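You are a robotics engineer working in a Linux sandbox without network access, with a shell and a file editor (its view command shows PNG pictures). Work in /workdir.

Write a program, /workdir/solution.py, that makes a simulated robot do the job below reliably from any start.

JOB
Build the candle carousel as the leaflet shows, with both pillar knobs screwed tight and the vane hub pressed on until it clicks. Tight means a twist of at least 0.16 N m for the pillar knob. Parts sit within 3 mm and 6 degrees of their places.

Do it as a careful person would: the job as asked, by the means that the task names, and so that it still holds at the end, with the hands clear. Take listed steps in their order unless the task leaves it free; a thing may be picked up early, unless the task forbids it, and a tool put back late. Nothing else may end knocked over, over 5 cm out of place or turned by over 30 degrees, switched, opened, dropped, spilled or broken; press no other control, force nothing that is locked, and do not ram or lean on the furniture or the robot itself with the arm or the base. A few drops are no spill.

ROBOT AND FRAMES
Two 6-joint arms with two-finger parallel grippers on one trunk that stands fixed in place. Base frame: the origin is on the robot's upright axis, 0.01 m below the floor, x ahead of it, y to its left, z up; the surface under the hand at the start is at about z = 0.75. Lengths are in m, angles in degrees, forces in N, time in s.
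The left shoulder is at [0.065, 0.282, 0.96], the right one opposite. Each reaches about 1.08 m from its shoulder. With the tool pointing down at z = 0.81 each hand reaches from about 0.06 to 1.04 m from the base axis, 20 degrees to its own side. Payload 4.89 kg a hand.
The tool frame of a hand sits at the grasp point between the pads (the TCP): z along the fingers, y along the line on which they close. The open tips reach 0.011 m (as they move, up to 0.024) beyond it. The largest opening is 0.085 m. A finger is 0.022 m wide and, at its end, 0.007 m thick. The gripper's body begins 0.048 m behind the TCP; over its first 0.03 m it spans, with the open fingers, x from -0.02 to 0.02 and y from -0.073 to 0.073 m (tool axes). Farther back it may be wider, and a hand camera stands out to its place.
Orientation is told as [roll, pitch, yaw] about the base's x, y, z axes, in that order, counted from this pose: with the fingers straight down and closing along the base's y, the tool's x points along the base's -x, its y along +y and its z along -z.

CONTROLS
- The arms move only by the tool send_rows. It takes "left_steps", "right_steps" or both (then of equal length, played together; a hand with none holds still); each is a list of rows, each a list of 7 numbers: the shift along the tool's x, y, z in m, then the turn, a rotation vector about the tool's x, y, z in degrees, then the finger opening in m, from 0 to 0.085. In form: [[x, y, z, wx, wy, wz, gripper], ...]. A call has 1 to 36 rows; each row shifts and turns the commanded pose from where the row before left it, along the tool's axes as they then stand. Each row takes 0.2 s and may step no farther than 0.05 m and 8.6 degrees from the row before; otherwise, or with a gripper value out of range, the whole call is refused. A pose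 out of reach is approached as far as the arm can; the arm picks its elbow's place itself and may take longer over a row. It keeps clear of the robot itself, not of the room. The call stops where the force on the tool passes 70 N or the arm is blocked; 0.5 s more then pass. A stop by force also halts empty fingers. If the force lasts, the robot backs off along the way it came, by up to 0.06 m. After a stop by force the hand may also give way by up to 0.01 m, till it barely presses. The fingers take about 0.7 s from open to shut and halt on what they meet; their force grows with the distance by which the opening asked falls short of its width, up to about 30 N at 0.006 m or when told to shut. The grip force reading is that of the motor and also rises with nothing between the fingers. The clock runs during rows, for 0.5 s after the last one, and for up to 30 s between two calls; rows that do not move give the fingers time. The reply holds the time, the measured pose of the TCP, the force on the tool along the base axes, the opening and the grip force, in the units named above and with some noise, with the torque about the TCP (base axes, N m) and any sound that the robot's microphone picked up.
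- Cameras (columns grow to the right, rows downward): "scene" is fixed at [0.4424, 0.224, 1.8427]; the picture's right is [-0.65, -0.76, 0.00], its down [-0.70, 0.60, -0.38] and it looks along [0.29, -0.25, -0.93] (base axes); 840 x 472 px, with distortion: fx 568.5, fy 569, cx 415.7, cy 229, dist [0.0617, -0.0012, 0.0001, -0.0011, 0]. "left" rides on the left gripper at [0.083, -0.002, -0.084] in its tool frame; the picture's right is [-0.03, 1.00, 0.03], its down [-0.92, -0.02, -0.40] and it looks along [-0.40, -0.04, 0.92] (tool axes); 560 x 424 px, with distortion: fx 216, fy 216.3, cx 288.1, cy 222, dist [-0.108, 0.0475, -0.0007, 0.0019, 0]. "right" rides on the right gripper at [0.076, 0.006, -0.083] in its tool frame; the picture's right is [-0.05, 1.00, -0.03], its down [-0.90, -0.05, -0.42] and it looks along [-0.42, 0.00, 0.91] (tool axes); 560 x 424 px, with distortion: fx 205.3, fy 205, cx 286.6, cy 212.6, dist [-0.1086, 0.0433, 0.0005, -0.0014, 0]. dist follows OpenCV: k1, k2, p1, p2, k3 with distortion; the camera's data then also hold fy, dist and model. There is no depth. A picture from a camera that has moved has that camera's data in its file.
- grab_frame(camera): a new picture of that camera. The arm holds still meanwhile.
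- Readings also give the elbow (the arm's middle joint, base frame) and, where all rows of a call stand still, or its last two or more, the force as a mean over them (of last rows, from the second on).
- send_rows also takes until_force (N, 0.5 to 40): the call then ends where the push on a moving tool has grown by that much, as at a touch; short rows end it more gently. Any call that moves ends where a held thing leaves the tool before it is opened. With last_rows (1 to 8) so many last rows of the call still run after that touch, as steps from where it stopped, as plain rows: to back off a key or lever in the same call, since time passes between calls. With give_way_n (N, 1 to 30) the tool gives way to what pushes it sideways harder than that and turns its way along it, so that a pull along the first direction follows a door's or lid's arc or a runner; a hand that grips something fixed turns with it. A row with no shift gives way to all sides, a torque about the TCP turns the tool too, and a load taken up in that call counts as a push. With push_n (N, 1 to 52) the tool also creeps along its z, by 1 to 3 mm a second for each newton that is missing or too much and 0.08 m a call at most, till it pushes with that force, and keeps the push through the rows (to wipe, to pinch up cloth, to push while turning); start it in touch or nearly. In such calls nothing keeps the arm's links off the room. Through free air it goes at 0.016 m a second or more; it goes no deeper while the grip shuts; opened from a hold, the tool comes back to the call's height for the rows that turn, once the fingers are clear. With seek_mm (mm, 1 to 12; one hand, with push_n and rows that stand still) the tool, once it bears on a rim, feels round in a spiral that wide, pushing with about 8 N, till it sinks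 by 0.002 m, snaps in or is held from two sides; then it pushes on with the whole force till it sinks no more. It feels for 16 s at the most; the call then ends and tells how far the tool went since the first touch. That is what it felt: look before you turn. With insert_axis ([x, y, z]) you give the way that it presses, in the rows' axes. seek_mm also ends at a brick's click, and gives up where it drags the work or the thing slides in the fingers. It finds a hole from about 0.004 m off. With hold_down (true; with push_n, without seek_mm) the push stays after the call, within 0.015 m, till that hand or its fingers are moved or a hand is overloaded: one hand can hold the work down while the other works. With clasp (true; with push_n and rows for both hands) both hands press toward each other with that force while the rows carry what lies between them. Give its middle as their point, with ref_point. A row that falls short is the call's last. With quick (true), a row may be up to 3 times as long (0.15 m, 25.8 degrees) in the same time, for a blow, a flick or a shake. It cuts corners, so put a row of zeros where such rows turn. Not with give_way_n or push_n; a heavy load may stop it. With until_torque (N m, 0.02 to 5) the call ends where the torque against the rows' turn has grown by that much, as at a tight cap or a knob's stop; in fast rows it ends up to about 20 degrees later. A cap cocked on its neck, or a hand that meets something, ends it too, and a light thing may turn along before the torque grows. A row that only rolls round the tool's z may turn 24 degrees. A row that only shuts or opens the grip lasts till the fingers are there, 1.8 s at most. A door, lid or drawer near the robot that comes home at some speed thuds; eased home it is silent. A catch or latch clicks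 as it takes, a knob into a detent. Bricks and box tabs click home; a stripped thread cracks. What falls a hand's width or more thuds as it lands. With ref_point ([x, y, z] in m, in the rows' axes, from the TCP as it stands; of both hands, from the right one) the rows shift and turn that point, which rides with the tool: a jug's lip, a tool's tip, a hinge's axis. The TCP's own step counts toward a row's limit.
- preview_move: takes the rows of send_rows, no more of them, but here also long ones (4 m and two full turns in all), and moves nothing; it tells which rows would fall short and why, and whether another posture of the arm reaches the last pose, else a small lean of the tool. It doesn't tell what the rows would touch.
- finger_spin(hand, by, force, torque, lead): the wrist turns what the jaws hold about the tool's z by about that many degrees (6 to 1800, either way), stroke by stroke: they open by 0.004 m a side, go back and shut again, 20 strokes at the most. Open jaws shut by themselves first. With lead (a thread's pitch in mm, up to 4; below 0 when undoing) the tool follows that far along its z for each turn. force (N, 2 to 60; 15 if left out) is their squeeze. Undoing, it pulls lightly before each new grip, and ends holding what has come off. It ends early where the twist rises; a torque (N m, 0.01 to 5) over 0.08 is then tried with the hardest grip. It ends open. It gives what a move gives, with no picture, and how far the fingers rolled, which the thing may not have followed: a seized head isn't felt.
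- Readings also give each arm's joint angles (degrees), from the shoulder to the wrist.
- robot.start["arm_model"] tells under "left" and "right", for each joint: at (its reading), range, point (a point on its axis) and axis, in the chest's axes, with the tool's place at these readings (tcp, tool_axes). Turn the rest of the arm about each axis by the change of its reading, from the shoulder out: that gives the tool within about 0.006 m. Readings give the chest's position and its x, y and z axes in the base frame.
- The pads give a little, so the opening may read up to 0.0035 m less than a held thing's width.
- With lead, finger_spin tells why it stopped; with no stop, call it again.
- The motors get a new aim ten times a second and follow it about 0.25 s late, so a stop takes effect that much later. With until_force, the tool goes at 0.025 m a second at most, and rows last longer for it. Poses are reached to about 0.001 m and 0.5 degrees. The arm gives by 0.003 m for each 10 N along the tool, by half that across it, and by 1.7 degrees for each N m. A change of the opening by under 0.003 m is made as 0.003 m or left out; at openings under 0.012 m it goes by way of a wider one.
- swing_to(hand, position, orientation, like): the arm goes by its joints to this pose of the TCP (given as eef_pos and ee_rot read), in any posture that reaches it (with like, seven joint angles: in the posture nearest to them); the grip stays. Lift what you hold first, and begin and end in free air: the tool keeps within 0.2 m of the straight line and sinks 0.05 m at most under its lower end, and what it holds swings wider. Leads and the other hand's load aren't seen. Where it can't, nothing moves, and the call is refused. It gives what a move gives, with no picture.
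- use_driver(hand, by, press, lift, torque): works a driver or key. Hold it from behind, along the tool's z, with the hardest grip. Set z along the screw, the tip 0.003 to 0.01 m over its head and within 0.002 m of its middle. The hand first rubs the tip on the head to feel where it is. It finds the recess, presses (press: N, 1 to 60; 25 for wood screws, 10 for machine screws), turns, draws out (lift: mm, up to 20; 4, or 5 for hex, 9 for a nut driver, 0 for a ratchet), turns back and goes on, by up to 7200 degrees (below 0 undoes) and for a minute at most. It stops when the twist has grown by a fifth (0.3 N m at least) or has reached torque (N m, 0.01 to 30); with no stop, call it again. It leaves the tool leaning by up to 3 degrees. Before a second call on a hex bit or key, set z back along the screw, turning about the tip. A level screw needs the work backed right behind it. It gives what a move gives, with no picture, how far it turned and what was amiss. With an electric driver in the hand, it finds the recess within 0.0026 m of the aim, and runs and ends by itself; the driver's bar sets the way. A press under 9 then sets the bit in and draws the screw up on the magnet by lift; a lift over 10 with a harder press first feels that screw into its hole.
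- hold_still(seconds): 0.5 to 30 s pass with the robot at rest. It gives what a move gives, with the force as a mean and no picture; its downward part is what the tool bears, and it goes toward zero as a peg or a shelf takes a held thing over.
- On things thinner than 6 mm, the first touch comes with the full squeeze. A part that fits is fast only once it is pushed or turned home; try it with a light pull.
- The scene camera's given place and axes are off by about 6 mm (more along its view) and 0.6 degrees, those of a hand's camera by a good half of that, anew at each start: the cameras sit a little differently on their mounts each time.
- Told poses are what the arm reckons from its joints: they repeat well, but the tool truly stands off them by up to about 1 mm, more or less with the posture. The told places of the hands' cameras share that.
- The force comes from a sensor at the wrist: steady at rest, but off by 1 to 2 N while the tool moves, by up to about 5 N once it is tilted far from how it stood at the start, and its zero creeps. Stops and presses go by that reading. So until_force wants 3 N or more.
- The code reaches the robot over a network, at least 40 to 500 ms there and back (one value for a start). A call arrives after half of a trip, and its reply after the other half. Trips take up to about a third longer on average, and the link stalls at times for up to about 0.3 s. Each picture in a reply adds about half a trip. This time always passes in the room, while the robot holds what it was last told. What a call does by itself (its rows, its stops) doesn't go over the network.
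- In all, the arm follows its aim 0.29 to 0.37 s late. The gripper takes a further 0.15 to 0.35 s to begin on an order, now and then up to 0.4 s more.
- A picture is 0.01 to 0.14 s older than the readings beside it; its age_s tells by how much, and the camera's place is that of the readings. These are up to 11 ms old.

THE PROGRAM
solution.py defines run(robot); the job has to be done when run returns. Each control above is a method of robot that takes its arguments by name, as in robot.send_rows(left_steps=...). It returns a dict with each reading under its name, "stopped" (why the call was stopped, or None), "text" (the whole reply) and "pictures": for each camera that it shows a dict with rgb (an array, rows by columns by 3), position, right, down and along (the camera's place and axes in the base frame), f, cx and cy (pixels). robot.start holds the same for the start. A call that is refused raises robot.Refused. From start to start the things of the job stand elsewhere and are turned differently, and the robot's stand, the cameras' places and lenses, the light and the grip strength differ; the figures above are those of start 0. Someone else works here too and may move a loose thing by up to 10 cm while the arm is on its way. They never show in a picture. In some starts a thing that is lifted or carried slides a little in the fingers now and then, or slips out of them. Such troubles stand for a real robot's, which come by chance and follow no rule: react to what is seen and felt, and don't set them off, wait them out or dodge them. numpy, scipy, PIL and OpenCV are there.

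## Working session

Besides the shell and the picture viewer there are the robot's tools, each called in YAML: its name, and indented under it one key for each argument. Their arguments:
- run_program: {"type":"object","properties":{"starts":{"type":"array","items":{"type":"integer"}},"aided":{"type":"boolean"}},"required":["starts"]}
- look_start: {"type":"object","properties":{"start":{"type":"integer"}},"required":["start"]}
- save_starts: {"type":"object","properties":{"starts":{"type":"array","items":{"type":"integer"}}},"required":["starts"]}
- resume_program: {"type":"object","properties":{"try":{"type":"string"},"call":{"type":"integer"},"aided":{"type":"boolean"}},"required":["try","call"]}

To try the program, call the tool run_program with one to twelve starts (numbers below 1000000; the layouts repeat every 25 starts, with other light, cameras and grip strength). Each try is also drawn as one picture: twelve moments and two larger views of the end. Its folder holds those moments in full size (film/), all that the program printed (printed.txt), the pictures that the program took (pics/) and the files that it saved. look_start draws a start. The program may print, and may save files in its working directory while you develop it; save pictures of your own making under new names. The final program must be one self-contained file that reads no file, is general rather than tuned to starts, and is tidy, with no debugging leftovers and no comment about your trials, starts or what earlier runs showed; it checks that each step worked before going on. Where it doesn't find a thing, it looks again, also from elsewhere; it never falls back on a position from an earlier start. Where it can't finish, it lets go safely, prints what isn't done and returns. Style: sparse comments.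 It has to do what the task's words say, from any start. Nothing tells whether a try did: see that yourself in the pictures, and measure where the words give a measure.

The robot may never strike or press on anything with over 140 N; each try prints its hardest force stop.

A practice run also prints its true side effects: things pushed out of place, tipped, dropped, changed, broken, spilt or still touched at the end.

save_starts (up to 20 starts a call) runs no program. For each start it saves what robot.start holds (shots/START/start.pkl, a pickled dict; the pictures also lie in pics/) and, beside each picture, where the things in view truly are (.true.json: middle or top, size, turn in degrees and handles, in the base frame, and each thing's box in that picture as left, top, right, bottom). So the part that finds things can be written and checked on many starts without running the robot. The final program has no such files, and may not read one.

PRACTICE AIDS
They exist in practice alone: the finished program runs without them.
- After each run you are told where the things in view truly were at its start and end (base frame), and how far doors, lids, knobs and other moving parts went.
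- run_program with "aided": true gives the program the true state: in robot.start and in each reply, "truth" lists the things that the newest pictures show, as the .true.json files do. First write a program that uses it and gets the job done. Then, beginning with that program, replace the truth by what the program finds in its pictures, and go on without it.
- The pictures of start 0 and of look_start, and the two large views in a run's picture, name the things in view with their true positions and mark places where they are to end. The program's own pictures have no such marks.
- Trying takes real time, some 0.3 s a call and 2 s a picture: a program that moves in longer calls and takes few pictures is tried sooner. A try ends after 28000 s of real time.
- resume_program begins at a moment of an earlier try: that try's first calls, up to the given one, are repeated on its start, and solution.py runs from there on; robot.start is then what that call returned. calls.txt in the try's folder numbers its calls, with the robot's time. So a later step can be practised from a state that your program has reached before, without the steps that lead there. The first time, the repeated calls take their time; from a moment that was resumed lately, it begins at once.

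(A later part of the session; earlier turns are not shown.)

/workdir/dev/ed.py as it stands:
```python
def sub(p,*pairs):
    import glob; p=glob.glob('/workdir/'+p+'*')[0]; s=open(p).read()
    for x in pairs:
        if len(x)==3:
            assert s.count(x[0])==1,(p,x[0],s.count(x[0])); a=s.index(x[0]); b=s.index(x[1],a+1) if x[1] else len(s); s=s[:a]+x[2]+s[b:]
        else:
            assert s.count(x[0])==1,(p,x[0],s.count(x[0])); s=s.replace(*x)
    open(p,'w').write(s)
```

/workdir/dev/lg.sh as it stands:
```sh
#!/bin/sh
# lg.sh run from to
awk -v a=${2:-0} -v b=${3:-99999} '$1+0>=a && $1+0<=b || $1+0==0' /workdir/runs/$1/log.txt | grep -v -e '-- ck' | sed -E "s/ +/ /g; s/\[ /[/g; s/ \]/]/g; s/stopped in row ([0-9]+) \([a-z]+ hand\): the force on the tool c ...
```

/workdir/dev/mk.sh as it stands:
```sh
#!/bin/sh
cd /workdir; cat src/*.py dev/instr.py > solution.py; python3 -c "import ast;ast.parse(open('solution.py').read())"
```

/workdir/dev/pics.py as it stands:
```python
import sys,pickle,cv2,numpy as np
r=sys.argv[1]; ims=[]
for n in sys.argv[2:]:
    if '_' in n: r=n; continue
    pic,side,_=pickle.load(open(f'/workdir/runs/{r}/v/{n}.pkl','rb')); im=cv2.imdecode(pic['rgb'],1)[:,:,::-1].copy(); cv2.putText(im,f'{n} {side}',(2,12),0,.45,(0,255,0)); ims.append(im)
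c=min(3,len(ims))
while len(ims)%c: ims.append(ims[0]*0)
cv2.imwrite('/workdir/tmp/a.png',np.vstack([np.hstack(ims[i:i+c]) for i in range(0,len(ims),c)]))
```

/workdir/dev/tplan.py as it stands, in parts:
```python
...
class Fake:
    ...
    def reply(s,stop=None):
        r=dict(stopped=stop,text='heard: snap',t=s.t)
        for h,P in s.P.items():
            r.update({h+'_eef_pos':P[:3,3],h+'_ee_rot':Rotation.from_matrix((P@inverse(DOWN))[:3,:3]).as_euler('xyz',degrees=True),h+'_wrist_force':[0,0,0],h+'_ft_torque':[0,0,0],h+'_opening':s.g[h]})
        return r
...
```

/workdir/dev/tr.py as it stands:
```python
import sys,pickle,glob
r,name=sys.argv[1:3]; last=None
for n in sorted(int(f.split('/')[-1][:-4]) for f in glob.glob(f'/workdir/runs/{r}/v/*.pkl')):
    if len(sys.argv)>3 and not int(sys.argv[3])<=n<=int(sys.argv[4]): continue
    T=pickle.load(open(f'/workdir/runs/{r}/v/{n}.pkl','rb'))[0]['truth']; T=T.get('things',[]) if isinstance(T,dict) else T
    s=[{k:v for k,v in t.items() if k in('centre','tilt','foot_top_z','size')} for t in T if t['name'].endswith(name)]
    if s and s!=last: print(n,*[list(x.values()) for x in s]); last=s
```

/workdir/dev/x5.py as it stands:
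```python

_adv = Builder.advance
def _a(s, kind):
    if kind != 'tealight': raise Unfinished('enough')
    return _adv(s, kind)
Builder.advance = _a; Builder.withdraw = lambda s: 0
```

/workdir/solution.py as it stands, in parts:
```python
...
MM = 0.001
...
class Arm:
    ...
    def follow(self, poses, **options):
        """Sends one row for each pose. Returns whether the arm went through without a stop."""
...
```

```bash
cd /workdir && sh dev/lg.sh 042_start108 | grep -v -e trim -e confirm | cut -c1-190
```

```text
129 resume /workdir/runs/039_start108/ck/129.pkl .0005656854249492124
129 ## Looking for the tealight.
142 found tealight [879.2 -144 743.8] [0 0 0] err[.2 0 .8] 
142 PICK tealight right [879.2 -144 743.8] tool [0 0 15] cost .9 final
154 send r {} F [.1 -.5 .5] g37.2 z774.3 stopped in row 2 (right hand): the held thing left the tool
154 opening 37.2 force 3.0
155 MOUNT tealight tool [0 .1 4.1]
161 m2 base .55 d[-.5 -.7 0] r[0 0 5.6] err[-.3 0 .9] | tealight .71 d[.6 .2 -.4] r[-.2 3.7 0] err[-.4 -.4 .9] tilt 3.7/0
167 m2 base .57 d[.2 -.3 0] err[-.1 -.3 .9] | tealight .66 d[-1 -.3 1.7] r[.6 -1.3 0] err[.5 0 0] tilt 1.4/3
169 release at [713.1 25.2 20.5] F [.7 -.3 1.7] g37.2 6.3
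173 m2 base .58 d[-.1 .2 0] r[0 0 -.5] err[-.2 -.1 .9] | tealight .75 d[.9 -1.4 -.7] r[-.7 -2.6 0] err[.5 .1 .2] tilt 2.7/0
173 PICK tealight right [728.8 -274.5 744.1] tool [0 0 0] cost .9 final
185 opening 37.6 force 4.5
186 MOUNT tealight tool [0 -.1 -20.8]
191 m2 base .58 d[.8 -.4 0] r[0 0 .7] err[.5 -.5 .9] | tealight .74 d[-.6 -.2 -.1] r[.1 2.3 0] err[.4 -.2 1.2] tilt 2.5/0
194 m2 base .54 d[.3 0 0] err[.8 -.5 .9] | tealight .74 d[.4 .2 -.5] r[0 1.1 0] err[.5 -.1 2.1] tilt 1.0/3
197 send r {uf4.5} F [-.1 -.8 .1] g38.1 z798.9 STOP8
198 release at [782.3 -56.7 23.1] F [-.1 -3 5.6] g38.1 6.4
202 m2 base .62 d[-.7 .5 0] err[.2 -.1 .9] | tealight .74 d[-1.4 -.6 2.1] r[0 3.2 0] err[-1.7 .6 2.9] tilt 3.2/0
202 PICK tealight right [788.5 -294.2 744] tool [0 0 .2] cost 1.3 final
215 send r {} F [.2 .3 -.3] g40.0 z774.3 stopped in row 2 (right hand): the held thing left the tool
215 opening 40.0 force .7
217 ## Trying again: the tealight was not gripped properly.
217 ## Looking for the tealight.
229 found tealight [788.8 -293.7 744] [0 0 .2] 
229 PICK tealight right [788.8 -293.7 744] tool [0 0 -14.8] cost 1.3 final
238 opening 36.7 force 1.9
240 ## Trying again: the tealight was not gripped properly.
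240 ## Looking for the tealight.
252 found tealight [788.7 -293.9 744] [0 0 .2] 
252 PICK tealight right [847.1 -360.7 743.9] tool [0 0 .2] cost 1.3 final
264 send r {} F [.2 -.1 .2] g36.7 z774.4 stopped in row 2 (right hand): the held thing left the tool
264 opening 36.7 force 2.8
265 MOUNT tealight tool [0 0 54.8]
270 m2 base .62 d[.2 0 0] err[.3 -.1 .9] | tealight .71 d[-.9 -1.3 1.6] r[.1 -2 0] 
273 m2 base .62 d[-.1 .4 0] err[.3 .4 .9] | tealight .68 d[.1 .2 0] r[.5 .8 0] 
275 release at [794.7 94 20.7] F [.8 .5 2.3] g36.7 3.0
279 m2 base .69 d[.1 -.1 0] err[.3 .2 .9] | tealight .76 d[-.4 .7 -.5] r[-.1 -1.6 -.8] 
279 PICK tealight right [788.7 -293.9 744] tool [0 0 .2] cost .0 final
291 opening 36.7 force 3.5
292 SET tealight [787.7 -290.6 743.9]
294 release at [788.4 -291 .1] F [0 .1 2.9] g36.7 3.5
297 PICK tealight right [788.1 -290.6 743.9] tool [0 -25 0] cost 1.6 final
307 opening 37.2 force 1.3
309 ## Trying again: the tealight was not gripped properly.
309 ## Looking for the tealight.
322 found tealight [787.7 -290.9 743.7] [0 0 0] 
322 PICK tealight right [787.7 -290.9 743.7] tool [0 -25 -15] cost 1.6 final
331 opening 36.7 force 3.1
332 MOUNT tealight tool [0 -25 -50.1]
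340 m2 base .60 d[-1 0 0] err[-.7 .2 .9] | tealight .69 d[-1.3 -.3 .7] r[.5 .6 -.3] 
346 m2 base .62 d[0 -.5 0] err[-.7 -.3 .9] | tealight .63 d[0 -.2 0] r[-.1 .1 .1] 
351 ## Trying again: the tealight slipped out of the fingers.
351 ## Looking for the tealight.
353 send r {} F [-.6 .5 .7] g85.1 z955.7 ['heard: thud']
363 found tealight [863.2 12.2 765] [.1 .1 -35.1] 
363 PICK tealight left [863.2 12.2 765] tool [.1 -11.9 -65.2] cost 2.0 final
368 ## Trying again: something has been moved.
368 ## Looking for the vane.
380 found vane [822 214.5 765] [-2.4 2.8 14.8] err[-.2 -.5 .8] tilt 3.7/3
380 PICK tealight left [864.2 11.8 765] tool [.1 -11.9 -65.2] cost 2.0 final
389 opening 37.2 force 2.2
390 MOUNT tealight tool [0 -12 -65.2]
391 ## Trying again: the tealight slipped out of the fingers.
391 ## Looking for the tealight.
393 send l {} F [-.9 -.3 -1.6] g85.1 z955.7 ['heard: thud']
405 found tealight [862.9 12.1 764.9] [0 0 0] 
405 PICK tealight left [862.9 12.1 764.9] tool [0 -25 -90] cost 2.1 final
410 ## Trying again: something has been moved.
410 ## Looking for the snowman.
423 found snowman [608.1 99 743.7] [0 0 15] err[.1 0 .7] 
423 PICK tealight left [863.2 11.3 764.9] tool [0 -25 -90] cost 2.2 final
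437 send l {} F [-1 .9 -.7] g42.9 z798.7 stopped in row 2 (left hand): the held thing left the tool
437 opening 42.9 force 1.7
439 ## Trying again: the tealight was not gripped properly.
439 ## Looking for the tealight.
452 found tealight [863.8 12.9 765.4] [0 0 0] 
452 PICK tealight left [863.8 12.9 765.4] tool [0 12 105] cost 2.2 final
460 ## Trying again: something has been moved.
460 ## Looking for the tree.
474 found tree [680.3 -216.7 743.8] [0 0 -.1] err[-.7 .3 .8] 
474 PICK tealight left [863.2 12.7 765.4] tool [0 12 105] cost 2.2 final
485 opening 36.7 force 2.9
486 MOUNT tealight tool [0 12.1 114.8]
492 m2 base .70 d[.8 .5 0] err[.1 .2 .9] | tealight .59 d[.7 .3 -.6] r[0 2.8 0] 
498 m2 base .71 d[-.2 .2 0] err[-.1 .3 .9] | tealight .64 d[-.1 0 1.1] r[-.1 -.5 0] 
503 release at [862.3 12.1 20.7] F [-.6 .1 1.9] g36.7 3.5
507 m2 base .73 d[0 -.2 0] err[-.1 .1 .9] | tealight .62 d[.2 -1.2 -2] r[-3.7 -2.1 .1] 
507 ## Stopped, as enough. Not done: turntable, tree, snowman, pillar, crossbar, knob, hub, vane.
507 END cpu20 mem149
```

```bash
cd /workdir && grep "False" runs/042_start108/log.txt | cut -c1-120; python3 dev/pics.py 042_start108 367 409 459; python3 - <<'E'
import cv2,glob,numpy as np
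a=cv2.imread('/workdir/tmp/a.png'); ims=[cv2.imread(f) for n,k in ((367,'vane'),(409,'snowman'),(459,'tree')) for f in glob.glob(f'/workdir/runs/042_start108/ov/{n:04d}_c_{k}.jpg')]
b=np.hstack([cv2.copyMakeBorder(i,0,0,90,90,0) for i in ims]); cv2.imwrite('/workdir/tmp/a.png',np.vstack([a,b]))
E
```

```text
367 548s   confirm vane False 0.01 moved [0. 0. 0.] err[-0.4 -0.6  1.1] tilt 3.3/3
409 613s   confirm snowman False 0.02 moved [0. 0. 0.] err[0.4 0.2 0.5] tilt 0.0/0
459 683s   confirm tree False 0.01 moved [0. 0. 0.] err[-0.7  0.2  1.2] tilt 0.0/0
```

View /workdir/tmp/a.png

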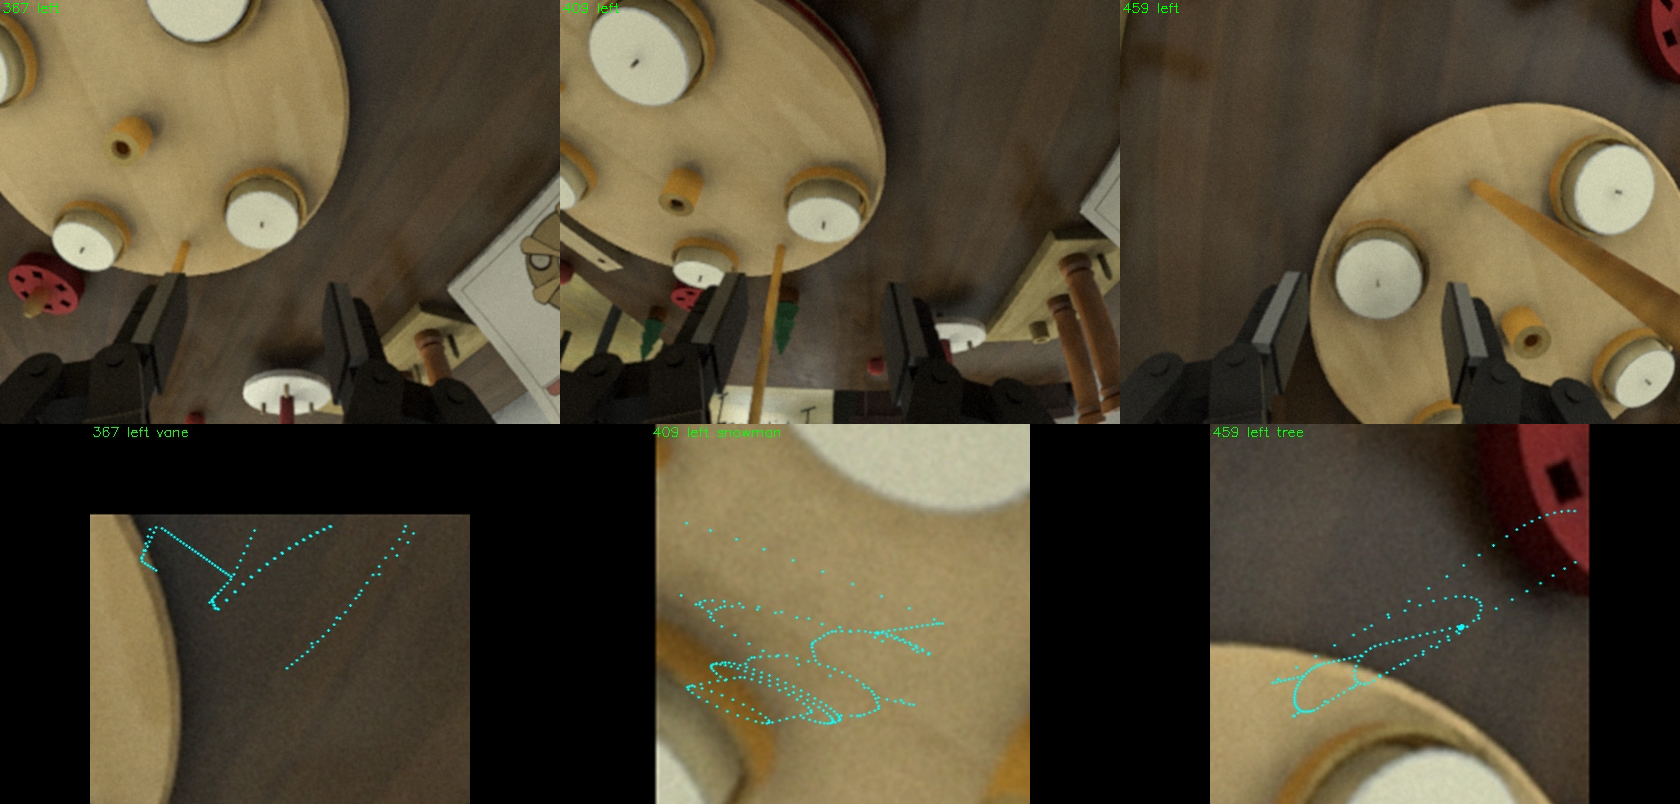

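```bash
cd /workdir && cat > tmp/e.py <<'E'
import sys; sys.path.insert(0,'/workdir/dev')
from ed import sub
sub('src/04',
("depth = np.maximum(q[..., 2], 1e-3)","depth = np.maximum(q[..., 2], np.hypot(q[..., 0], q[..., 1]) / 4 + 1e-9)"))
sub('src/06',
("""        self.gripping = self.opening > 2.5 * MM and reply[self.side + "_grasp_force"] > 2
""",""),
("""    def hand(self""","""    @property
    def gripping(self):
        return self.opening > max(2.5 * MM, self.grip + MM)

    def hand(self"""),
("""        self.follow([self.aim] * 2)

""","""        if not self.follow([self.aim] * 2):
            self.follow([self.aim] * 4)

"""))
sub('src/08',('"tealight": 36 * MM','"tealight": 34 * MM'))
sub('dev/instr',("36 * MM","34 * MM"))
E
python3 tmp/e.py; rm -rf runs/042_start108/ck; sh dev/mk.sh; cat dev/x5.py >> solution.py
```

```text
(no output)
```

resume_program:
  try: "039_start108"
  call: 129
  aided: true

```text
start 108: the program ran to its end; ended at 402 s after 142 calls; force stops 0; side effects: none; picture: runs/043_start108/film.png
truly, at the start (base frame, m): carousel base middle [0.845, 0.046, 0.821], turned 2.0 degrees; turntable middle [0.986, -0.173, 0.822], turned 91.0 degrees; snowman middle [0.684, 0.057, 0.773], turned 27.0 degrees; fir tree middle [0.833, -0.145, 0.773], turned -146.0 degrees; fir tree middle [0.681, -0.217, 0.773], turned -127.0 degrees; pillar middle [1.053, -0.048, 0.811], turned 169.0 degrees; pillar middle [1.081, -0.112, 0.811], turned -180.0 degrees; crossbar middle [0.646, -0.028, 0.749], turned -66.0 degrees; vane middle [0.578, 0.285, 0.749], turned -87.0 degrees; vane middle [0.688, 0.469, 0.749], turned 154.0 degrees; vane middle [0.693, 0.184, 0.765], turned 16.0 degrees; vane middle [0.853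, 0.45, 0.749], turned 77.0 degrees; vane middle [0.705, 0.318, 0.749], turned 56.0 degrees; vane middle [0.867, 0.227, 0.765], turned 15.0 degrees; cream tealight middle [0.73, -0.275, 0.751], turned 32.0 degrees; cream tealight middle [0.859, -0.225, 0.751], turned -13.0 degrees
truly, at the end (base frame, m): carousel base middle [0.788, 0.019, 0.821], turned -50.0 degrees; turntable middle [0.986, -0.173, 0.822], turned 91.0 degrees; snowman middle [0.608, 0.099, 0.773], turned 42.0 degrees; fir tree middle [0.833, -0.145, 0.773], turned -146.0 degrees; fir tree middle [0.681, -0.217, 0.773], turned -127.0 degrees; pillar middle [1.053, -0.048, 0.811], turned 169.0 degrees; pillar middle [1.081, -0.112, 0.811], turned -180.0 degrees; crossbar middle [0.646, -0.028, 0.749], turned -66.0 degrees; vane middle [0.578, 0.285, 0.749], turned -87.0 degrees; vane middle [0.688, 0.469, 0.749], turned 154.0 degrees; vane middle [0.693, 0.184, 0.765], turned 16.0 degrees; vane middle [0.853, 0.45, 0.749], turned 77.0 degrees; vane middle [0.705, 0.318, 0.749], turned 56.0 degrees; vane middle [0.867, 0.227, 0.765], turned 15.0 degrees; cream tealight middle [0.782, -0.056, 0.773], turned 12.0 degrees; cream tealight middle [0.712, 0.025, 0.773], turned -18.0 degrees
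Stopped, as enough. Not done: turntable, tree, snowman, pillar, crossbar, knob, hub, vane.
```

```bash
cd /workdir && sh dev/lg.sh 043_start108 | grep -v -e trim -e confirm | cut -c1-190
```

```text
129 resume /workdir/runs/039_start108/ck/129.pkl .0005656854249492124
129 ## Looking for the tealight.
142 found tealight [879.3 -143.9 743.7] [0 0 0] err[.3 .1 .7] 
142 PICK tealight right [879.3 -143.9 743.7] tool [0 0 15] cost .9 final
155 opening 37.2 force 13.7
156 MOUNT tealight tool [0 .2 4.1]
162 m2 base .56 d[-.3 -.7 0] r[0 0 5.6] err[-.1 0 .9] | tealight .67 d[.7 .1 -.8] r[-.1 3.6 0] err[.3 -.5 .8] tilt 3.6/0
165 m2 base .56 d[-.3 -.1 0] err[-.4 0 .9] | tealight .67 d[-1 -.2 1.8] r[.5 -1.6 0] err[1.1 -.3 -.1] tilt 1.6/4
170 release at [713.5 25.4 21.2] F [.4 0 3] g37.2 14.2
174 m2 base .61 d[.2 0 0] err[-.2 0 .9] | tealight .80 d[.6 -.7 -.5] r[0 -2.1 .7] err[.8 .2 .4] tilt 2.1/0
174 PICK tealight right [728.8 -274.5 744.1] tool [0 0 0] cost .9 final
186 opening 37.6 force 17.6
187 MOUNT tealight tool [0 .1 -20.3]
192 m2 base .56 d[.5 -.4 0] err[.3 -.4 .9] | tealight .71 d[-.6 .1 -.1] r[.4 .2 0] err[-.3 .1 1.7] tilt .3/0
195 m2 base .56 d[.1 .2 0] err[.4 -.3 .9] | tealight .78 d[.3 -.3 .1] r[-.5 2.8 0] err[.6 -.5 1] tilt 3.0/0
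200 send r {uf4.5} F [.5 -.6 .1] g37.6 z801.9 STOP7
201 release at [782.1 -55.9 21.9] F [-1.4 -.9 6.3] g37.6 17.0
205 m2 base .62 d[-.3 .4 0] err[.1 .1 .9] | tealight .74 d[-1.7 -.1 2.5] r[.8 3.6 -.4] err[-1.6 1.2 3.3] tilt 3.7/0
205 PICK tealight right [788.5 -294.2 744] tool [0 0 .2] cost 1.3 final
216 opening 37.6 force 16.5
217 MOUNT tealight tool [0 -.3 54.8]
222 m2 base .61 d[0 .6 0] err[.1 .7 .9] | tealight .71 d[-.1 -.9 -.2] r[-.1 1.7 0] 
225 m2 base .62 d[-.2 -.2 0] err[-.1 .5 .9] | tealight .74 d[-.9 -.1 1.8] r[.5 -3.7 0] 
227 send r {uf4.5} F [-.3 .5 .6] g37.6 z799.3 STOP8
228 release at [794.6 94.5 23.8] F [-.4 .1 6.5] g37.6 16.7
232 m2 base .69 d[.2 -.1 0] err[.1 .4 .9] | tealight .82 d[-.5 .9 -.5] r[.5 -2.3 .2] 
232 PICK tealight right [847.1 -360.7 743.9] tool [0 -25 .2] cost 1.6 final
245 opening 37.6 force 17.1
246 MOUNT tealight tool [0 -24.9 -50.1]
254 m2 base .60 d[-.7 -.2 0] err[-.6 .2 .9] | tealight .70 d[-.9 .1 .7] r[.3 .3 -.1] 
260 m2 base .62 d[.1 -.1 0] err[-.4 .1 .9] | tealight .72 d[-.4 -.4 .8] r[.4 -.5 -.2] 
265 send r {uf4.5} F [-.3 .1 1] g37.6 z803.9 STOP7
266 send r {uf7 gw2} F [-.6 -.2 2.1] g37.6 z801.2 STOP5
267 send r {uf7 gw2} F [-1.8 -1 8.4] g37.6 z801.1 
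267 release at [864.1 10.9 23.6] F [-1.8 -1 8.4] g37.6 17.4
271 m2 base .65 d[0 -.1 0] err[-.5 0 .9] | tealight .83 d[1.3 .5 -.4] r[-1.1 -.8 -.1] 
271 ## Stopped, as enough. Not done: turntable, tree, snowman, pillar, crossbar, knob, hub, vane.
271 END cpu8 mem146
```

```bash
cd /workdir && rm -rf runs/043_start108/ck runs/041_start102/ck; cat > dev/odd.sh <<'E'
#!/bin/sh
for r in "$@"; do echo "== $r"; sh /workdir/dev/lg.sh $r | awk '/MOUNT/{k=$3;m=0} /^[0-9]+ m[12]/{m++; if(m==5) print $1,"many looks",k} /##|False|SEEK|thud|found|left the tool/{print; next} /send/{if(match($0,/F \[[^]]*\]/)){split(substr($0,RSTART+3,RLENGTH-4),f," "); if(f[1]^2+f[2]^2+f[3]^2>200 && k!="hub") print k,$0}}' | cut -c1-130; done
E
sh dev/odd.sh 039_start100 039_start102 039_start105 039_start106; sh dev/mk.sh
```

```text
== 039_start100
287 many looks tree
329 many looks tree
498 send l SEEK F [.2 -.5 .9] g24.0 z903.3 stopped in row 2 (left hand): it sank and bears again, or is held from two sides
757 many looks vane
813 confirm vane False .47 moved [0 0 0] err[-3.1 -.8 2.1] tilt 75.1/62
814 ## Trying again: something has been moved.
814 ## Looking for the vane.
822 found vane [646.4 -96 748.7] [-61.4 -.8 -59.5] err[-.9 -.5 -.2] tilt 61.4/62
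843 confirm vane False .15 moved [0 0 0] err[.8 .7 -4] tilt 36.4/77
843 ## Looking for the vane.
851 found vane [742.3 -419.2 747.6] [-76.4 -5.3 146.4] err[-.7 -.3 .6] tilt 76.5/77
884 send r {} F [2.3 .1 -.6] g0.0 z991.3 stopped in row 6 (right hand): the held thing left the tool
884 ## Trying again: the vane slipped out of the fingers.
884 ## Looking for the vane.
891 found vane [760.7 -458.8 752.9] [-35.8 8.4 113.5] err[-.3 -.3 1.6] tilt 36.6/35
924 many looks vane
924 ## The carousel is built.
== 039_start102
253 many looks turntable
293 many looks tree
337 many looks tree
477 send l SEEK F [.5 -.2 .6] g23.9 z904.6 stopped in row 2 (left hand): it sank and bears again, or is held from two sides
817 many looks vane
817 ## The carousel is built.
== 039_start105
279 many looks tree
325 many looks tree
587 send r SEEK F [5.9 4.1 8.2] g24.4 z912.4 
865 ## Looking for the vane.
876 found vane [659.7 406 746.7] [-36.5 8.8 -159.2] err[.2 -.1 1] tilt 37.4/35
931 many looks vane
931 ## The carousel is built.
== 039_start106
87 confirm tealight False .00 moved [0 0 0] 
88 ## Trying again: something has been moved.
88 ## Looking for the tealight.
100 found tealight [635.1 -109.6 746.6] [0 0 0] err[.1 -.6 1.6] 
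249 send r {} F [.8 -.2 0] g0.0 z1037.2 stopped in row 5 (right hand): the held thing left the tool
249 ## Trying again: the turntable slipped out of the fingers.
249 ## Looking for the turntable.
258 found turntable [973 -265.5 748] [-1.2 16 155.7] err[-1.5 3.9 1.9] tilt 16.1/14
298 many looks turntable
340 many looks tree
386 many looks tree
428 confirm pillar False .22 moved [0 0 0] err[1.1 -1.2 0] tilt .9/0
429 ## Trying again: something has been moved.
429 ## Looking for the pillar.
449 found pillar [867.7 -90.4 757.8] [.2 0 -.9] err[-.4 -.6 .8] tilt .2/0
495 confirm pillar False .23 moved [0 0 0] err[1.1 -.2 0] tilt .8/0
496 ## Trying again: something has been moved.
496 ## Looking for the pillar.
508 found pillar [893.3 -127.4 758.7] [0 0 0] err[-.7 -.4 1.7] 
586 send r SEEK F [.4 -.3 .6] g24.1 z907.4 stopped in row 2 (right hand): it sank and bears again, or is held from two sides
895 ## Looking for the vane.
908 found vane [904.7 402.6 758.1] [-34.3 8.5 75.6] err[-.4 -1.3 1.8] tilt 35.2/35
963 many looks vane
963 ## The carousel is built.
```

run_program:
  starts: [109,111,113,115,117,119]
  aided: true

```text
start 109: the program ran to its end; ended at 1884 s after 955 calls; force stops 0; side effects: none; picture: runs/044_start109/film.png
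truly, at the start (base frame, m): carousel base middle [0.816, -0.031, 0.815], turned -106.0 degrees; turntable middle [1.02, -0.319, 0.816], turned -20.0 degrees; snowman middle [0.599, -0.262, 0.767], turned 114.0 degrees; fir tree middle [0.844, -0.279, 0.767], turned 146.0 degrees; fir tree middle [0.619, -0.425, 0.767], turned 37.0 degrees; pillar middle [0.924, -0.237, 0.805], turned 50.0 degrees; pillar middle [0.903, -0.277, 0.805], turned 77.0 degrees; crossbar middle [0.67, -0.158, 0.743], turned 84.0 degrees; vane middle [0.688, 0.301, 0.759], turned 4.0 degrees; vane middle [0.599, 0.128, 0.744], turned -96.0 degrees; vane middle [0.726, 0.191, 0.744], turned 69.0 degrees; vane middle [0.891, 0.392, 0.744], turned -48.0 degrees; vane middle [0.632, 0.356, 0.744], turned 172.0 degrees; vane middle [0.722, 0.423, 0.744], turned 77.0 degrees; cream tealight middle [0.634, -0.351, 0.745], turned -90.0 degrees; cream tealight middle [0.683, -0.481, 0.745], turned 163.0 degrees
truly, at the end (base frame, m): carousel base middle [0.798, 0.006, 0.815], turned -55.0 degrees; turntable middle [0.798, 0.007, 0.838], turned -95.0 degrees; snowman middle [0.809, -0.018, 0.819], turned -102.0 degrees; fir tree middle [0.771, 0.009, 0.819], turned 126.0 degrees; fir tree middle [0.813, 0.029, 0.819], turned -58.0 degrees; pillar middle [0.755, 0.067, 0.815], turned 103.0 degrees; pillar middle [0.841, -0.054, 0.815], turned 163.0 degrees; crossbar middle [0.798, 0.006, 0.877], turned 126.0 degrees; vane middle [0.743, -0.029, 0.92], turned -146.0 degrees; vane middle [0.738, 0.037, 0.919], turned 154.0 degrees; vane middle [0.802, -0.059, 0.92], turned -86.0 degrees; vane middle [0.853, 0.044, 0.919], turned 34.0 degrees; vane middle [0.858, -0.022, 0.919], turned -26.0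 degrees; vane middle [0.794, 0.074, 0.919], turned 94.0 degrees; cream tealight middle [0.811, 0.081, 0.767], turned -40.0 degrees; cream tealight middle [0.872, -0.006, 0.767], turned -148.0 degrees
The carousel is built.
the snowman could not be lined up x1;

start 111: the program ran to its end; ended at 2193 s after 1063 calls; force stops 0; side effects: none; picture: runs/044_start111/film.png
truly, at the start (base frame, m): carousel base middle [0.762, -0.055, 0.822], turned -96.0 degrees; turntable middle [0.927, -0.517, 0.823], turned -154.0 degrees; snowman middle [0.592, -0.498, 0.774], turned 117.0 degrees; fir tree middle [0.889, -0.241, 0.774], turned -12.0 degrees; fir tree middle [0.633, -0.534, 0.774], turned -112.0 degrees; pillar middle [0.877, -0.293, 0.812], turned -178.0 degrees; pillar middle [0.882, -0.342, 0.812], turned 21.0 degrees; crossbar middle [0.628, -0.095, 0.75], turned 98.0 degrees; vane middle [0.596, 0.254, 0.748], turned -60.0 degrees; vane middle [0.607, 0.08, 0.75], turned -106.0 degrees; vane middle [0.755, 0.187, 0.75], turned -91.0 degrees; vane middle [0.974, 0.203, 0.75], turned -98.0 degrees; vane middle [0.725, 0.354, 0.75], turned 178.0 degrees; vane middle [0.944, 0.027, 0.75], turned 89.0 degrees; cream tealight middle [0.809, -0.229, 0.752], turned 46.0 degrees; cream tealight middle [0.742, -0.259, 0.752], turned -48.0 degrees
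truly, at the end (base frame, m): carousel base middle [0.762, -0.055, 0.822], turned -95.0 degrees; turntable middle [0.762, -0.055, 0.845], turned 77.0 degrees; snowman middle [0.736, -0.059, 0.825], turned 156.0 degrees; fir tree middle [0.788, -0.06, 0.826], turned -131.0 degrees; fir tree middle [0.754, -0.029, 0.825], turned 79.0 degrees; pillar middle [0.756, -0.129, 0.822], turned -103.0 degrees; pillar middle [0.769, 0.019, 0.822], turned -29.0 degrees; crossbar middle [0.762, -0.055, 0.884], turned 85.0 degrees; vane middle [0.803, -0.105, 0.926], turned -51.0 degrees; vane middle [0.738, -0.116, 0.926], turned -111.0 degrees; vane middle [0.827, -0.043, 0.926], turned 9.0 degrees; vane middle [0.719, -0.002, 0.925], turned 129.0 degrees; vane middle [0.785, 0.008, 0.925], turned 69.0 degrees; vane middle [0.696, -0.065, 0.925], turned -171.0 degrees; cream tealight middle [0.821, -0.007, 0.774], turned 70.0 degrees; cream tealight middle [0.704, -0.103, 0.774], turned -24.0 degrees
The carousel is built.
the vane does not go in x1;

start 113: the program ran to its end; ended at 1653 s after 861 calls; force stops 0; side effects: none; picture: runs/044_start113/film.png
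truly, at the start (base frame, m): carousel base middle [0.842, -0.155, 0.813], turned -90.0 degrees; turntable middle [0.755, -0.609, 0.814], turned -65.0 degrees; snowman middle [0.999, -0.481, 0.765], turned -170.0 degrees; fir tree middle [0.732, -0.429, 0.765], turned 45.0 degrees; fir tree middle [0.69, -0.299, 0.765], turned 54.0 degrees; pillar middle [0.877, -0.352, 0.803], turned 55.0 degrees; pillar middle [0.913, -0.382, 0.803], turned 40.0 degrees; crossbar middle [0.64, -0.117, 0.741], turned -91.0 degrees; vane middle [0.792, 0.242, 0.742], turned -17.0 degrees; vane middle [0.764, 0.024, 0.742], turned -72.0 degrees; vane middle [0.659, 0.211, 0.742], turned 57.0 degrees; vane middle [0.941, 0.261, 0.742], turned 33.0 degrees; vane middle [0.894, 0.086, 0.757], turned 1.0 degrees; vane middle [0.923, -0.023, 0.742], turned 17.0 degrees; cream tealight middle [0.635, -0.368, 0.743], turned 4.0 degrees; cream tealight middle [0.623, -0.551, 0.743], turned 25.0 degrees
truly, at the end (base frame, m): carousel base middle [0.835, -0.135, 0.813], turned -75.0 degrees; turntable middle [0.836, -0.136, 0.836], turned 7.0 degrees; snowman middle [0.767, -0.157, 0.769], turned -131.0 degrees; fir tree middle [0.862, -0.162, 0.797], turned 144.0 degrees; fir tree middle [0.837, -0.064, 0.768], turned 40.0 degrees; pillar middle [0.854, -0.207, 0.813], turned 128.0 degrees; pillar middle [0.815, -0.064, 0.813], turned -7.0 degrees; crossbar middle [0.836, -0.136, 0.875], turned -75.0 degrees; vane middle [0.787, -0.181, 0.918], turned -138.0 degrees; vane middle [0.824, -0.072, 0.918], turned 102.0 degrees; vane middle [0.774, -0.116, 0.918], turned 162.0 degrees; vane middle [0.886, -0.092, 0.917], turned 42.0 degrees; vane middle [0.85, -0.202, 0.917], turned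 -78.0 degrees; vane middle [0.9, -0.158, 0.917], turned -18.0 degrees; cream tealight middle [0.797, -0.201, 0.765], turned 2.0 degrees; cream tealight middle [0.873, -0.07, 0.765], turned 101.0 degrees
The carousel is built.
the vane does not sit right x1; the vane could not be lined up x2;

start 115: the program ran to its end; ended at 1596 s after 829 calls; force stops 0; side effects: none; picture: runs/044_start115/film.png
truly, at the start (base frame, m): carousel base middle [0.881, -0.149, 0.809], turned 176.0 degrees; turntable middle [0.935, -0.598, 0.81], turned 131.0 degrees; snowman middle [0.627, -0.183, 0.761], turned -155.0 degrees; fir tree middle [0.702, -0.445, 0.761], turned 102.0 degrees; fir tree middle [0.729, -0.575, 0.761], turned 33.0 degrees; pillar middle [0.93, -0.376, 0.799], turned 171.0 degrees; pillar middle [0.912, -0.426, 0.799], turned -58.0 degrees; crossbar middle [0.717, -0.106, 0.737], turned -95.0 degrees; vane middle [0.763, 0.197, 0.753], turned -17.0 degrees; vane middle [0.715, 0.354, 0.738], turned -165.0 degrees; vane middle [0.721, 0.059, 0.753], turned -17.0 degrees; vane middle [0.835, 0.275, 0.738], turned 40.0 degrees; vane middle [0.926, 0.114, 0.738], turned 89.0 degrees; vane middle [0.87, 0.004, 0.753], turned -13.0 degrees; cream tealight middle [0.832, -0.414, 0.739], turned 161.0 degrees; cream tealight middle [0.678, -0.232, 0.739], turned -55.0 degrees
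truly, at the end (base frame, m): carousel base middle [0.872, -0.169, 0.809], turned 108.0 degrees; turntable middle [0.873, -0.168, 0.832], turned -99.0 degrees; snowman middle [0.846, -0.164, 0.813], turned 165.0 degrees; fir tree middle [0.883, -0.194, 0.813], turned -130.0 degrees; fir tree middle [0.889, -0.147, 0.813], turned -65.0 degrees; pillar middle [0.85, -0.099, 0.809], turned 126.0 degrees; pillar middle [0.895, -0.239, 0.809], turned -64.0 degrees; crossbar middle [0.872, -0.168, 0.871], turned 108.0 degrees; vane middle [0.928, -0.13, 0.912], turned 34.0 degrees; vane middle [0.813, -0.138, 0.913], turned 154.0 degrees; vane middle [0.818, -0.204, 0.914], turned -146.0 degrees; vane middle [0.869, -0.101, 0.912], turned 94.0 degrees; vane middle [0.878, -0.233, 0.914], turned -86.0 degrees; vane middle [0.933, -0.196, 0.913], turned -26.0 degrees; cream tealight middle [0.94, -0.204, 0.761], turned -165.0 degrees; cream tealight middle [0.839, -0.236, 0.761], turned -7.0 degrees
The carousel is built.
the pillar could not be lined up x1;

start 117: the program ran to its end; ended at 108 s after 57 calls; force stops 0; side effects: whirl base is still touched; picture: runs/044_start117/film.png
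truly, at the start (base frame, m): carousel base middle [0.87, -0.119, 0.814], turned -109.0 degrees; turntable middle [0.894, -0.583, 0.815], turned 105.0 degrees; snowman middle [0.875, -0.358, 0.766], turned -115.0 degrees; fir tree middle [0.718, -0.314, 0.766], turned -72.0 degrees; fir tree middle [0.757, -0.459, 0.766], turned -17.0 degrees; pillar middle [0.975, -0.349, 0.804], turned -165.0 degrees; pillar middle [0.979, -0.401, 0.804], turned -69.0 degrees; crossbar middle [0.707, -0.188, 0.742], turned 90.0 degrees; vane middle [0.851, 0.298, 0.742], turned -178.0 degrees; vane middle [0.807, 0.153, 0.758], turned -6.0 degrees; vane middle [0.677, 0.141, 0.742], turned 68.0 degrees; vane middle [1.022, 0.276, 0.742], turned 67.0 degrees; vane middle [0.928, 0.093, 0.758], turned -20.0 degrees; vane middle [0.983, 0.03, 0.742], turned 16.0 degrees; cream tealight middle [0.841, -0.444, 0.744], turned -17.0 degrees; cream tealight middle [0.703, -0.582, 0.744], turned -9.0 degrees
truly, at the end (base frame, m): carousel base middle [0.871, -0.119, 0.816], turned -101.0 degrees; turntable middle [0.894, -0.583, 0.815], turned 105.0 degrees; snowman middle [0.875, -0.358, 0.766], turned -115.0 degrees; fir tree middle [0.718, -0.314, 0.766], turned -72.0 degrees; fir tree middle [0.757, -0.459, 0.766], turned -17.0 degrees; pillar middle [0.975, -0.349, 0.804], turned -165.0 degrees; pillar middle [0.979, -0.401, 0.804], turned -69.0 degrees; crossbar middle [0.707, -0.188, 0.742], turned 90.0 degrees; vane middle [0.851, 0.298, 0.742], turned -178.0 degrees; vane middle [0.807, 0.153, 0.758], turned -6.0 degrees; vane middle [0.677, 0.141, 0.742], turned 68.0 degrees; vane middle [1.022, 0.276, 0.742], turned 67.0 degrees; vane middle [0.928, 0.093, 0.758],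 turned -20.0 degrees; vane middle [0.983, 0.03, 0.742], turned 16.0 degrees; cream tealight middle [0.841, -0.444, 0.744], turned -17.0 degrees; cream tealight middle [0.703, -0.582, 0.744], turned -9.0 degrees
RuntimeError: looping
no free way for the left arm x10;

start 119: the program ran to its end; ended at 1935 s after 945 calls; force stops 0; side effects: none; picture: runs/044_start119/film.png
truly, at the start (base frame, m): carousel base middle [0.808, -0.156, 0.811], turned -101.0 degrees; turntable middle [0.801, -0.593, 0.824], turned -9.0 degrees; snowman middle [0.991, -0.235, 0.763], turned 30.0 degrees; fir tree middle [0.683, -0.505, 0.763], turned -92.0 degrees; fir tree middle [0.849, -0.342, 0.763], turned -72.0 degrees; pillar middle [0.853, -0.448, 0.801], turned -153.0 degrees; pillar middle [0.821, -0.477, 0.801], turned 0.0 degrees; crossbar middle [0.612, -0.2, 0.739], turned 75.0 degrees; vane middle [0.73, 0.28, 0.74], turned -130.0 degrees; vane middle [0.838, 0.302, 0.74], turned 82.0 degrees; vane middle [0.795, 0.096, 0.74], turned 95.0 degrees; vane middle [1.055, 0.191, 0.74], turned -21.0 degrees; vane middle [1.023, 0.088, 0.74], turned 169.0 degrees; vane middle [0.955, -0.005, 0.74], turned -140.0 degrees; cream tealight middle [0.654, -0.583, 0.741], turned -101.0 degrees; cream tealight middle [0.566, -0.538, 0.741], turned -26.0 degrees
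truly, at the end (base frame, m): carousel base middle [0.804, -0.156, 0.811], turned -103.0 degrees; turntable middle [0.803, -0.156, 0.834], turned -138.0 degrees; snowman middle [0.78, -0.17, 0.815], turned 39.0 degrees; fir tree middle [0.786, -0.135, 0.815], turned -135.0 degrees; fir tree middle [0.83, -0.15, 0.815], turned 117.0 degrees; pillar middle [0.787, -0.228, 0.811], turned 88.0 degrees; pillar middle [0.821, -0.084, 0.811], turned -41.0 degrees; crossbar middle [0.804, -0.156, 0.873], turned 77.0 degrees; vane middle [0.747, -0.12, 0.915], turned 147.0 degrees; vane middle [0.744, -0.187, 0.915], turned -153.0 degrees; vane middle [0.862, -0.125, 0.916], turned 27.0 degrees; vane middle [0.859, -0.192, 0.916], turned -33.0 degrees; vane middle [0.806, -0.09, 0.915], turned 87.0 degrees; vane middle [0.8, -0.223, 0.915], turned -93.0 degrees; cream tealight middle [0.764, -0.092, 0.763], turned -24.0 degrees; cream tealight middle [0.843, -0.221, 0.763], turned -39.0 degrees
The carousel is built.
the tealight slipped out of the fingers x1; the left arm did not arrive x1; the vane slipped out of the fingers x1;
```

```bash
cd /workdir; sed -i 's/m==5/m==6/' dev/odd.sh; sh dev/odd.sh $(ls runs | grep ^044)
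```

```text
== 044_start109
129 send r SEEK F [.1 0 .5] g37.4 z789.6 stopped in row 2 (right hand): it sank and bears again, or is held from two sides
341 ## Trying again: the snowman could not be lined up.
703 confirm vane False .04 moved [0 0 0] 
703 ## Looking for the vane.
714 found vane [621.3 -291.2 744.5] [-74.1 -4.8 -3.4] err[.4 -.9 .2] tilt 74.2/77
839 confirm vane False .12 moved [0 0 0] err[0 -.4 -4.1] tilt 36.4/77
839 ## Looking for the vane.
851 found vane [695.3 -142.7 744] [-72.8 -5.2 175.1] err[.2 -.6 .1] tilt 72.9/77
873 confirm vane False .08 moved [0 0 0] err[-1 3.6 -4.1] tilt 36.4/77
873 ## Looking for the vane.
884 found vane [736.4 -166.2 744.3] [-75.4 -4.4 175.8] err[.2 -.8 -.4] tilt 75.4/77
951 many looks vane
951 ## The carousel is built.
== 044_start111
449 send l SEEK F [-.7 .1 1.5] g24.1 z905.7 stopped in row 2 (left hand): it sank and bears again, or is held from two sides
630 ## Trying again: the vane does not go in.
841 confirm vane False .21 moved [0 0 0] err[3.7 -2.6 -2.8] tilt 36.4/62
841 ## Looking for the vane.
856 found vane [679.2 -219.1 752.4] [-62.5 -.7 -155.5] err[.2 .3 1.4] tilt 62.5/62
878 confirm vane False .11 moved [0 0 0] err[.7 1.4 -4.8] tilt 36.4/77
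878 ## Looking for the vane.
888 found vane [690.7 -348.8 750.8] [-77.7 -5.3 145.8] err[0 -.4 .6] tilt 77.7/77
905 confirm vane False .10 moved [0 0 0] err[-.3 4.4 -4.8] tilt 36.4/77
905 ## Looking for the vane.
915 found vane [738.4 -348.5 750.7] [-77.2 -4.2 175.9] err[.2 -.3 -.2] tilt 77.3/77
933 confirm vane False .05 moved [0 0 0] err[1.7 2.4 -4.8] tilt 36.4/77
933 ## Looking for the vane.
943 found vane [768.6 -320.6 750.8] [-77.9 -5.3 144.2] err[-.4 -.1 .7] tilt 77.9/77
961 confirm vane False .06 moved [0 0 0] err[1.7 5.4 -4.8] tilt 36.4/77
961 ## Looking for the vane.
971 found vane [728.9 -413.1 750.5] [-77.1 -5.2 144.8] err[-.4 0 .4] tilt 77.2/77
991 confirm vane False .10 moved [0 0 0] err[-.3 4.4 -4.8] tilt 36.4/77
991 ## Looking for the vane.
1001 found vane [778.1 -417.4 750.4] [-76.2 -4.6 176.4] err[0 .5 -.1] tilt 76.3/77
1059 many looks vane
1059 ## The carousel is built.
== 044_start113
609 ## Trying again: the vane does not sit right.
630 ## Trying again: the vane could not be lined up.
736 ## Trying again: the vane could not be lined up.
797 ## Looking for the vane.
809 found vane [889 -36.4 746.2] [-34.7 8.4 13.8] err[-.6 -.7 0] tilt 35.5/35
857 many looks vane
857 ## The carousel is built.
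== 044_start115
385 ## Trying again: the pillar could not be lined up.
824 many looks vane
824 ## The carousel is built.
== 044_start117
57 ## Trying again: no free way for the left arm.
57 ## Trying again: no free way for the left arm.
57 ## Trying again: no free way for the left arm.
57 ## Trying again: no free way for the left arm.
57 ## Trying again: no free way for the left arm.
57 ## Trying again: no free way for the left arm.
57 ## Trying again: no free way for the left arm.
57 ## Trying again: no free way for the left arm.
57 ## Trying again: no free way for the left arm.
57 ## Trying again: no free way for the left arm.
== 044_start119
122 send r {} F [.5 -.9 -.5] g32.6 z934.4 stopped in row 13 (right hand): the held thing left the tool
122 ## Trying again: the tealight slipped out of the fingers.
122 ## Looking for the tealight.
134 found tealight [772 -237.7 774.7] [99 87.2 44.1] err[-.4 -.2 .7] tilt 90.4/90
385 ## Trying again: the left arm did not arrive.
729 confirm vane False .22 moved [0 0 0] err[.7 -.2 -2.4] tilt 36.4/62
729 ## Looking for the vane.
743 found vane [689.1 -290.3 742.8] [-62.7 -.6 175.2] err[-.2 -.1 1.7] tilt 62.7/62
763 confirm vane False .06 moved [0 0 0] err[-1.3 1.8 -4.4] tilt 36.4/77
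763 ## Looking for the vane.
776 found vane [730.2 -324.6 740.6] [-77 -5.2 172] err[-.8 -.1 .5] tilt 77.1/77
796 confirm vane False .09 moved [0 0 0] err[.7 3.8 -4.4] tilt 36.4/77
796 ## Looking for the vane.
809 found vane [662.7 -395.8 740.8] [-76 -5 146.8] err[-.4 -.1 .6] tilt 76.0/77
879 send l {} F [.2 .2 .1] g0.0 z887.0 stopped in row 4 (left hand): the held thing left the tool
879 ## Trying again: the vane slipped out of the fingers.
879 ## Looking for the vane.
890 found vane [1057.7 83.4 745.1] [-37 9 159.3] err[0 1 .3] tilt 38.0/35
900 many looks vane
941 many looks vane
941 ## The carousel is built.
```

```bash
cd /workdir && python3 dev/tr.py 044_start113 snowman 330 | cut -c1-60 | uniq -f1 | head -40; sh dev/lg.sh 044_start113 555 660 | grep -v -e trim -e confirm | cut -c1-230
```

```text
558 send r {} F [1 -4 -8.5] g84.8 z1004.8 
560 m2 base .74 d[-.5 .5 0] err[-1.1 -.5 -.1] | hub .75 d[.5 -.1 .1] r[0 .2 0] - | vane .82 d[1.1 -.1 -1] r[.1 .3 -.1] err[-.2 -.2 .3] tilt .5/2
566 m2 base .75 d[.2 .1 0] err[-.8 -.4 -.1] | hub .79 d[0 -.1 0] r[-.1 0 -.1] - | vane .84 d[.1 .1 .6] r[.3 -.8 -.5] err[0 0 .5] tilt .6/2
569 send l {uf4.5} F [1.4 -.2 -1.7] g12.0 z945.6 STOP12
569 release at [860.3 -162.1 180.5] F [1.4 -.2 -1.7] g12.0 34.2
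573 m2 base .69 d[.3 -.2 0] err[-.5 -.5 -.1] | hub .78 d[.1 1.1 .1] r[-.5 0 -.2] - | vane .80 d[.3 .1 .5] r[-2.7 -.3 -.8] err[-.2 -1.1 -.1] tilt 4.0/4
573 PICK vane right [847.3 84.4 756.8] tool [-3.1 -22.2 2.6] cost 3.0 final
575 send r {} F [1.9 -3.6 -8.8] g84.8 z1044.9 
576 send r {} F [1.7 -3.7 -8.7] g23.2 z1044.9 
585 opening 12.0 force 34.2
586 MOUNT vane tool [.4 -25.7 106.3]
594 m2 base .72 d[-.3 .3 0] err[-.8 -.2 -.1] | hub .85 d[.2 .2 .1] r[.2 -.1 .3] - | vane .65 d[.9 .1 -.6] r[.2 .7 -.2] err[-.2 -.3 -.6] tilt .4/2
600 m2 base .72 d[0 -.1 0] r[0 0 2.4] err[-.8 -.2 -.1] | hub .82 d[0 -.2 0] r[0 -.1 -2.4] - | vane .68 d[0 .3 -.2] r[.2 .3 0] err[.1 -.6 -.7] tilt .4/2
605 send r {uf4.5} F [-.7 -.2 -1] g12.0 z945.5 STOP12
605 release at [835.6 -138.1 181.1] F [-.7 -.2 -1] g12.0 33.9
609 m2 base .73 d[-.1 -.1 0] r[0 0 -1.6] err[-.9 -.4 -.1] | hub .82 d[-.2 .2 0] r[.1 .1 1.6] - | vane .67 d[1 .4 0] r[5.7 -5.3 .4] err[.4 -.4 1.7] tilt 7.3/2
609 m2 base .75 d[0 -.1 0] err[-1 -.4 -.1] | hub .82 d[0 -.1 .1] r[.1 .1 .4] -
609 m2 base .73 d[0 0 0] err[-.9 -.4 -.1] | hub .82 d[0 .1 0] - | vane .67 d[1 .4 -.1] r[5.6 -5.3 .4] err[.3 -.4 1.8] tilt 7.3/2
609 ## Trying again: the vane does not sit right.
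609 PICK vane left [837.1 -138.6 916.8] tool [8 -24.8 -76.6] cost 1.4 final
621 opening 12.5 force 33.6
622 send l {} F [-.5 -.7 -12.9] g12.0 z967.0 
622 MOUNT vane tool [.7 -24.6 -13.6]
623 send l {} F [-.2 -.3 -12.8] g12.0 z1007.5 
627 send r {} F [0 -2.4 -7.9] g85.3 z885.8 
629 m2 base .53 d[-4.6 16.5 0] r[0 0 14.6] err[.5 -4.9 -.1] | hub .52 d[1.1 .1 -.1] r[0 .4 -2.7] - | vane .67 d[1.9 2 2.9] r[-2 2.8 .8] err[-.4 2.2 -2.5] tilt 4.5/4
630 ## Trying again: the vane could not be lined up.
630 MOUNT vane tool [-1.3 -27.3 -1]
634 send r {} F [0 -2.4 -8.2] g85.3 z886.5 
636 m2 base .76 d[-.9 3.9 0] err[-.4 -1 -.1] | hub .78 d[-.7 -.1 0] r[-.1 -.6 .7] - | vane .67 d[-1.9 -1.5 -2] r[-.2 -.1 .3] err[-.4 0 .3] tilt 1.2/3
642 m2 base .73 d[.1 .2 0] r[0 0 -1.3] err[-.2 -.7 -.1] | hub .75 d[-.2 .1 0] r[.1 -.1 1] - | vane .67 d[.1 -.8 -.4] r[2.6 .2 -.4] err[.2 .3 .8] tilt 2.4/3
647 send l {uf4.5} F [.6 .2 -1.2] g12.0 z945.5 STOP12
647 release at [816.2 -136.8 181.7] F [.6 .2 -1.2] g12.0 33.7
651 m2 base .66 d[-.4 -.2 0] r[0 0 -2.5] err[-.6 -.9 -.1] | hub .77 d[.1 -1.1 0] r[.8 .1 3] - | vane .71 d[-.5 .2 .3] r[1.7 1 .8] err[-.7 -.1 .9] tilt 3.3/3
651 PICK vane right [635.3 170.7 747.4] tool [-34.4 -1.2 63.9] cost 2.5 final
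653 send r {} F [.2 -2.5 -8.5] g85.3 z1046.1 
654 send r {} F [.3 -2.3 -8.2] g22.5 z1046.1 Traceback (most recent call last):
  File "/workdir/dev/tr.py", line 4, in <module>
    if len(sys.argv)>3 and not int(sys.argv[3])<=n<=int(sys.argv[4]): continue
                                                        ~~~~~~~~^^^
IndexError: list index out of range
```

```bash
cd /workdir && sh dev/lg.sh 044_start117 36 57 | grep -v trim | cut -c1-150 | head -12
```

```text
42 send l {uf3} F [-.7 0 .9] g20.0 z759.9 STOP13
43 table seen .7359 felt .7363
43 PICK base right [870.5 -119.3 735.9] tool [0 0 11.1] cost .1 final
47 confirm base True .73 moved [.2 .5 0] err[.8 .2 -.1] 
50 confirm base True .72 moved [.1 -.1 0] err[.9 .1 -.1] 
56 opening 17.3 force 43.0
57 SET base [857.7 -114.7 736.3]
57 ## Trying again: no free way for the left arm.
57 SET base [870.7 -119.1 736.3]
57 ## Trying again: no free way for the left arm.
57 SET base [870.7 -119.1 736.3]
57 ## Trying again: no free way for the left arm.
```

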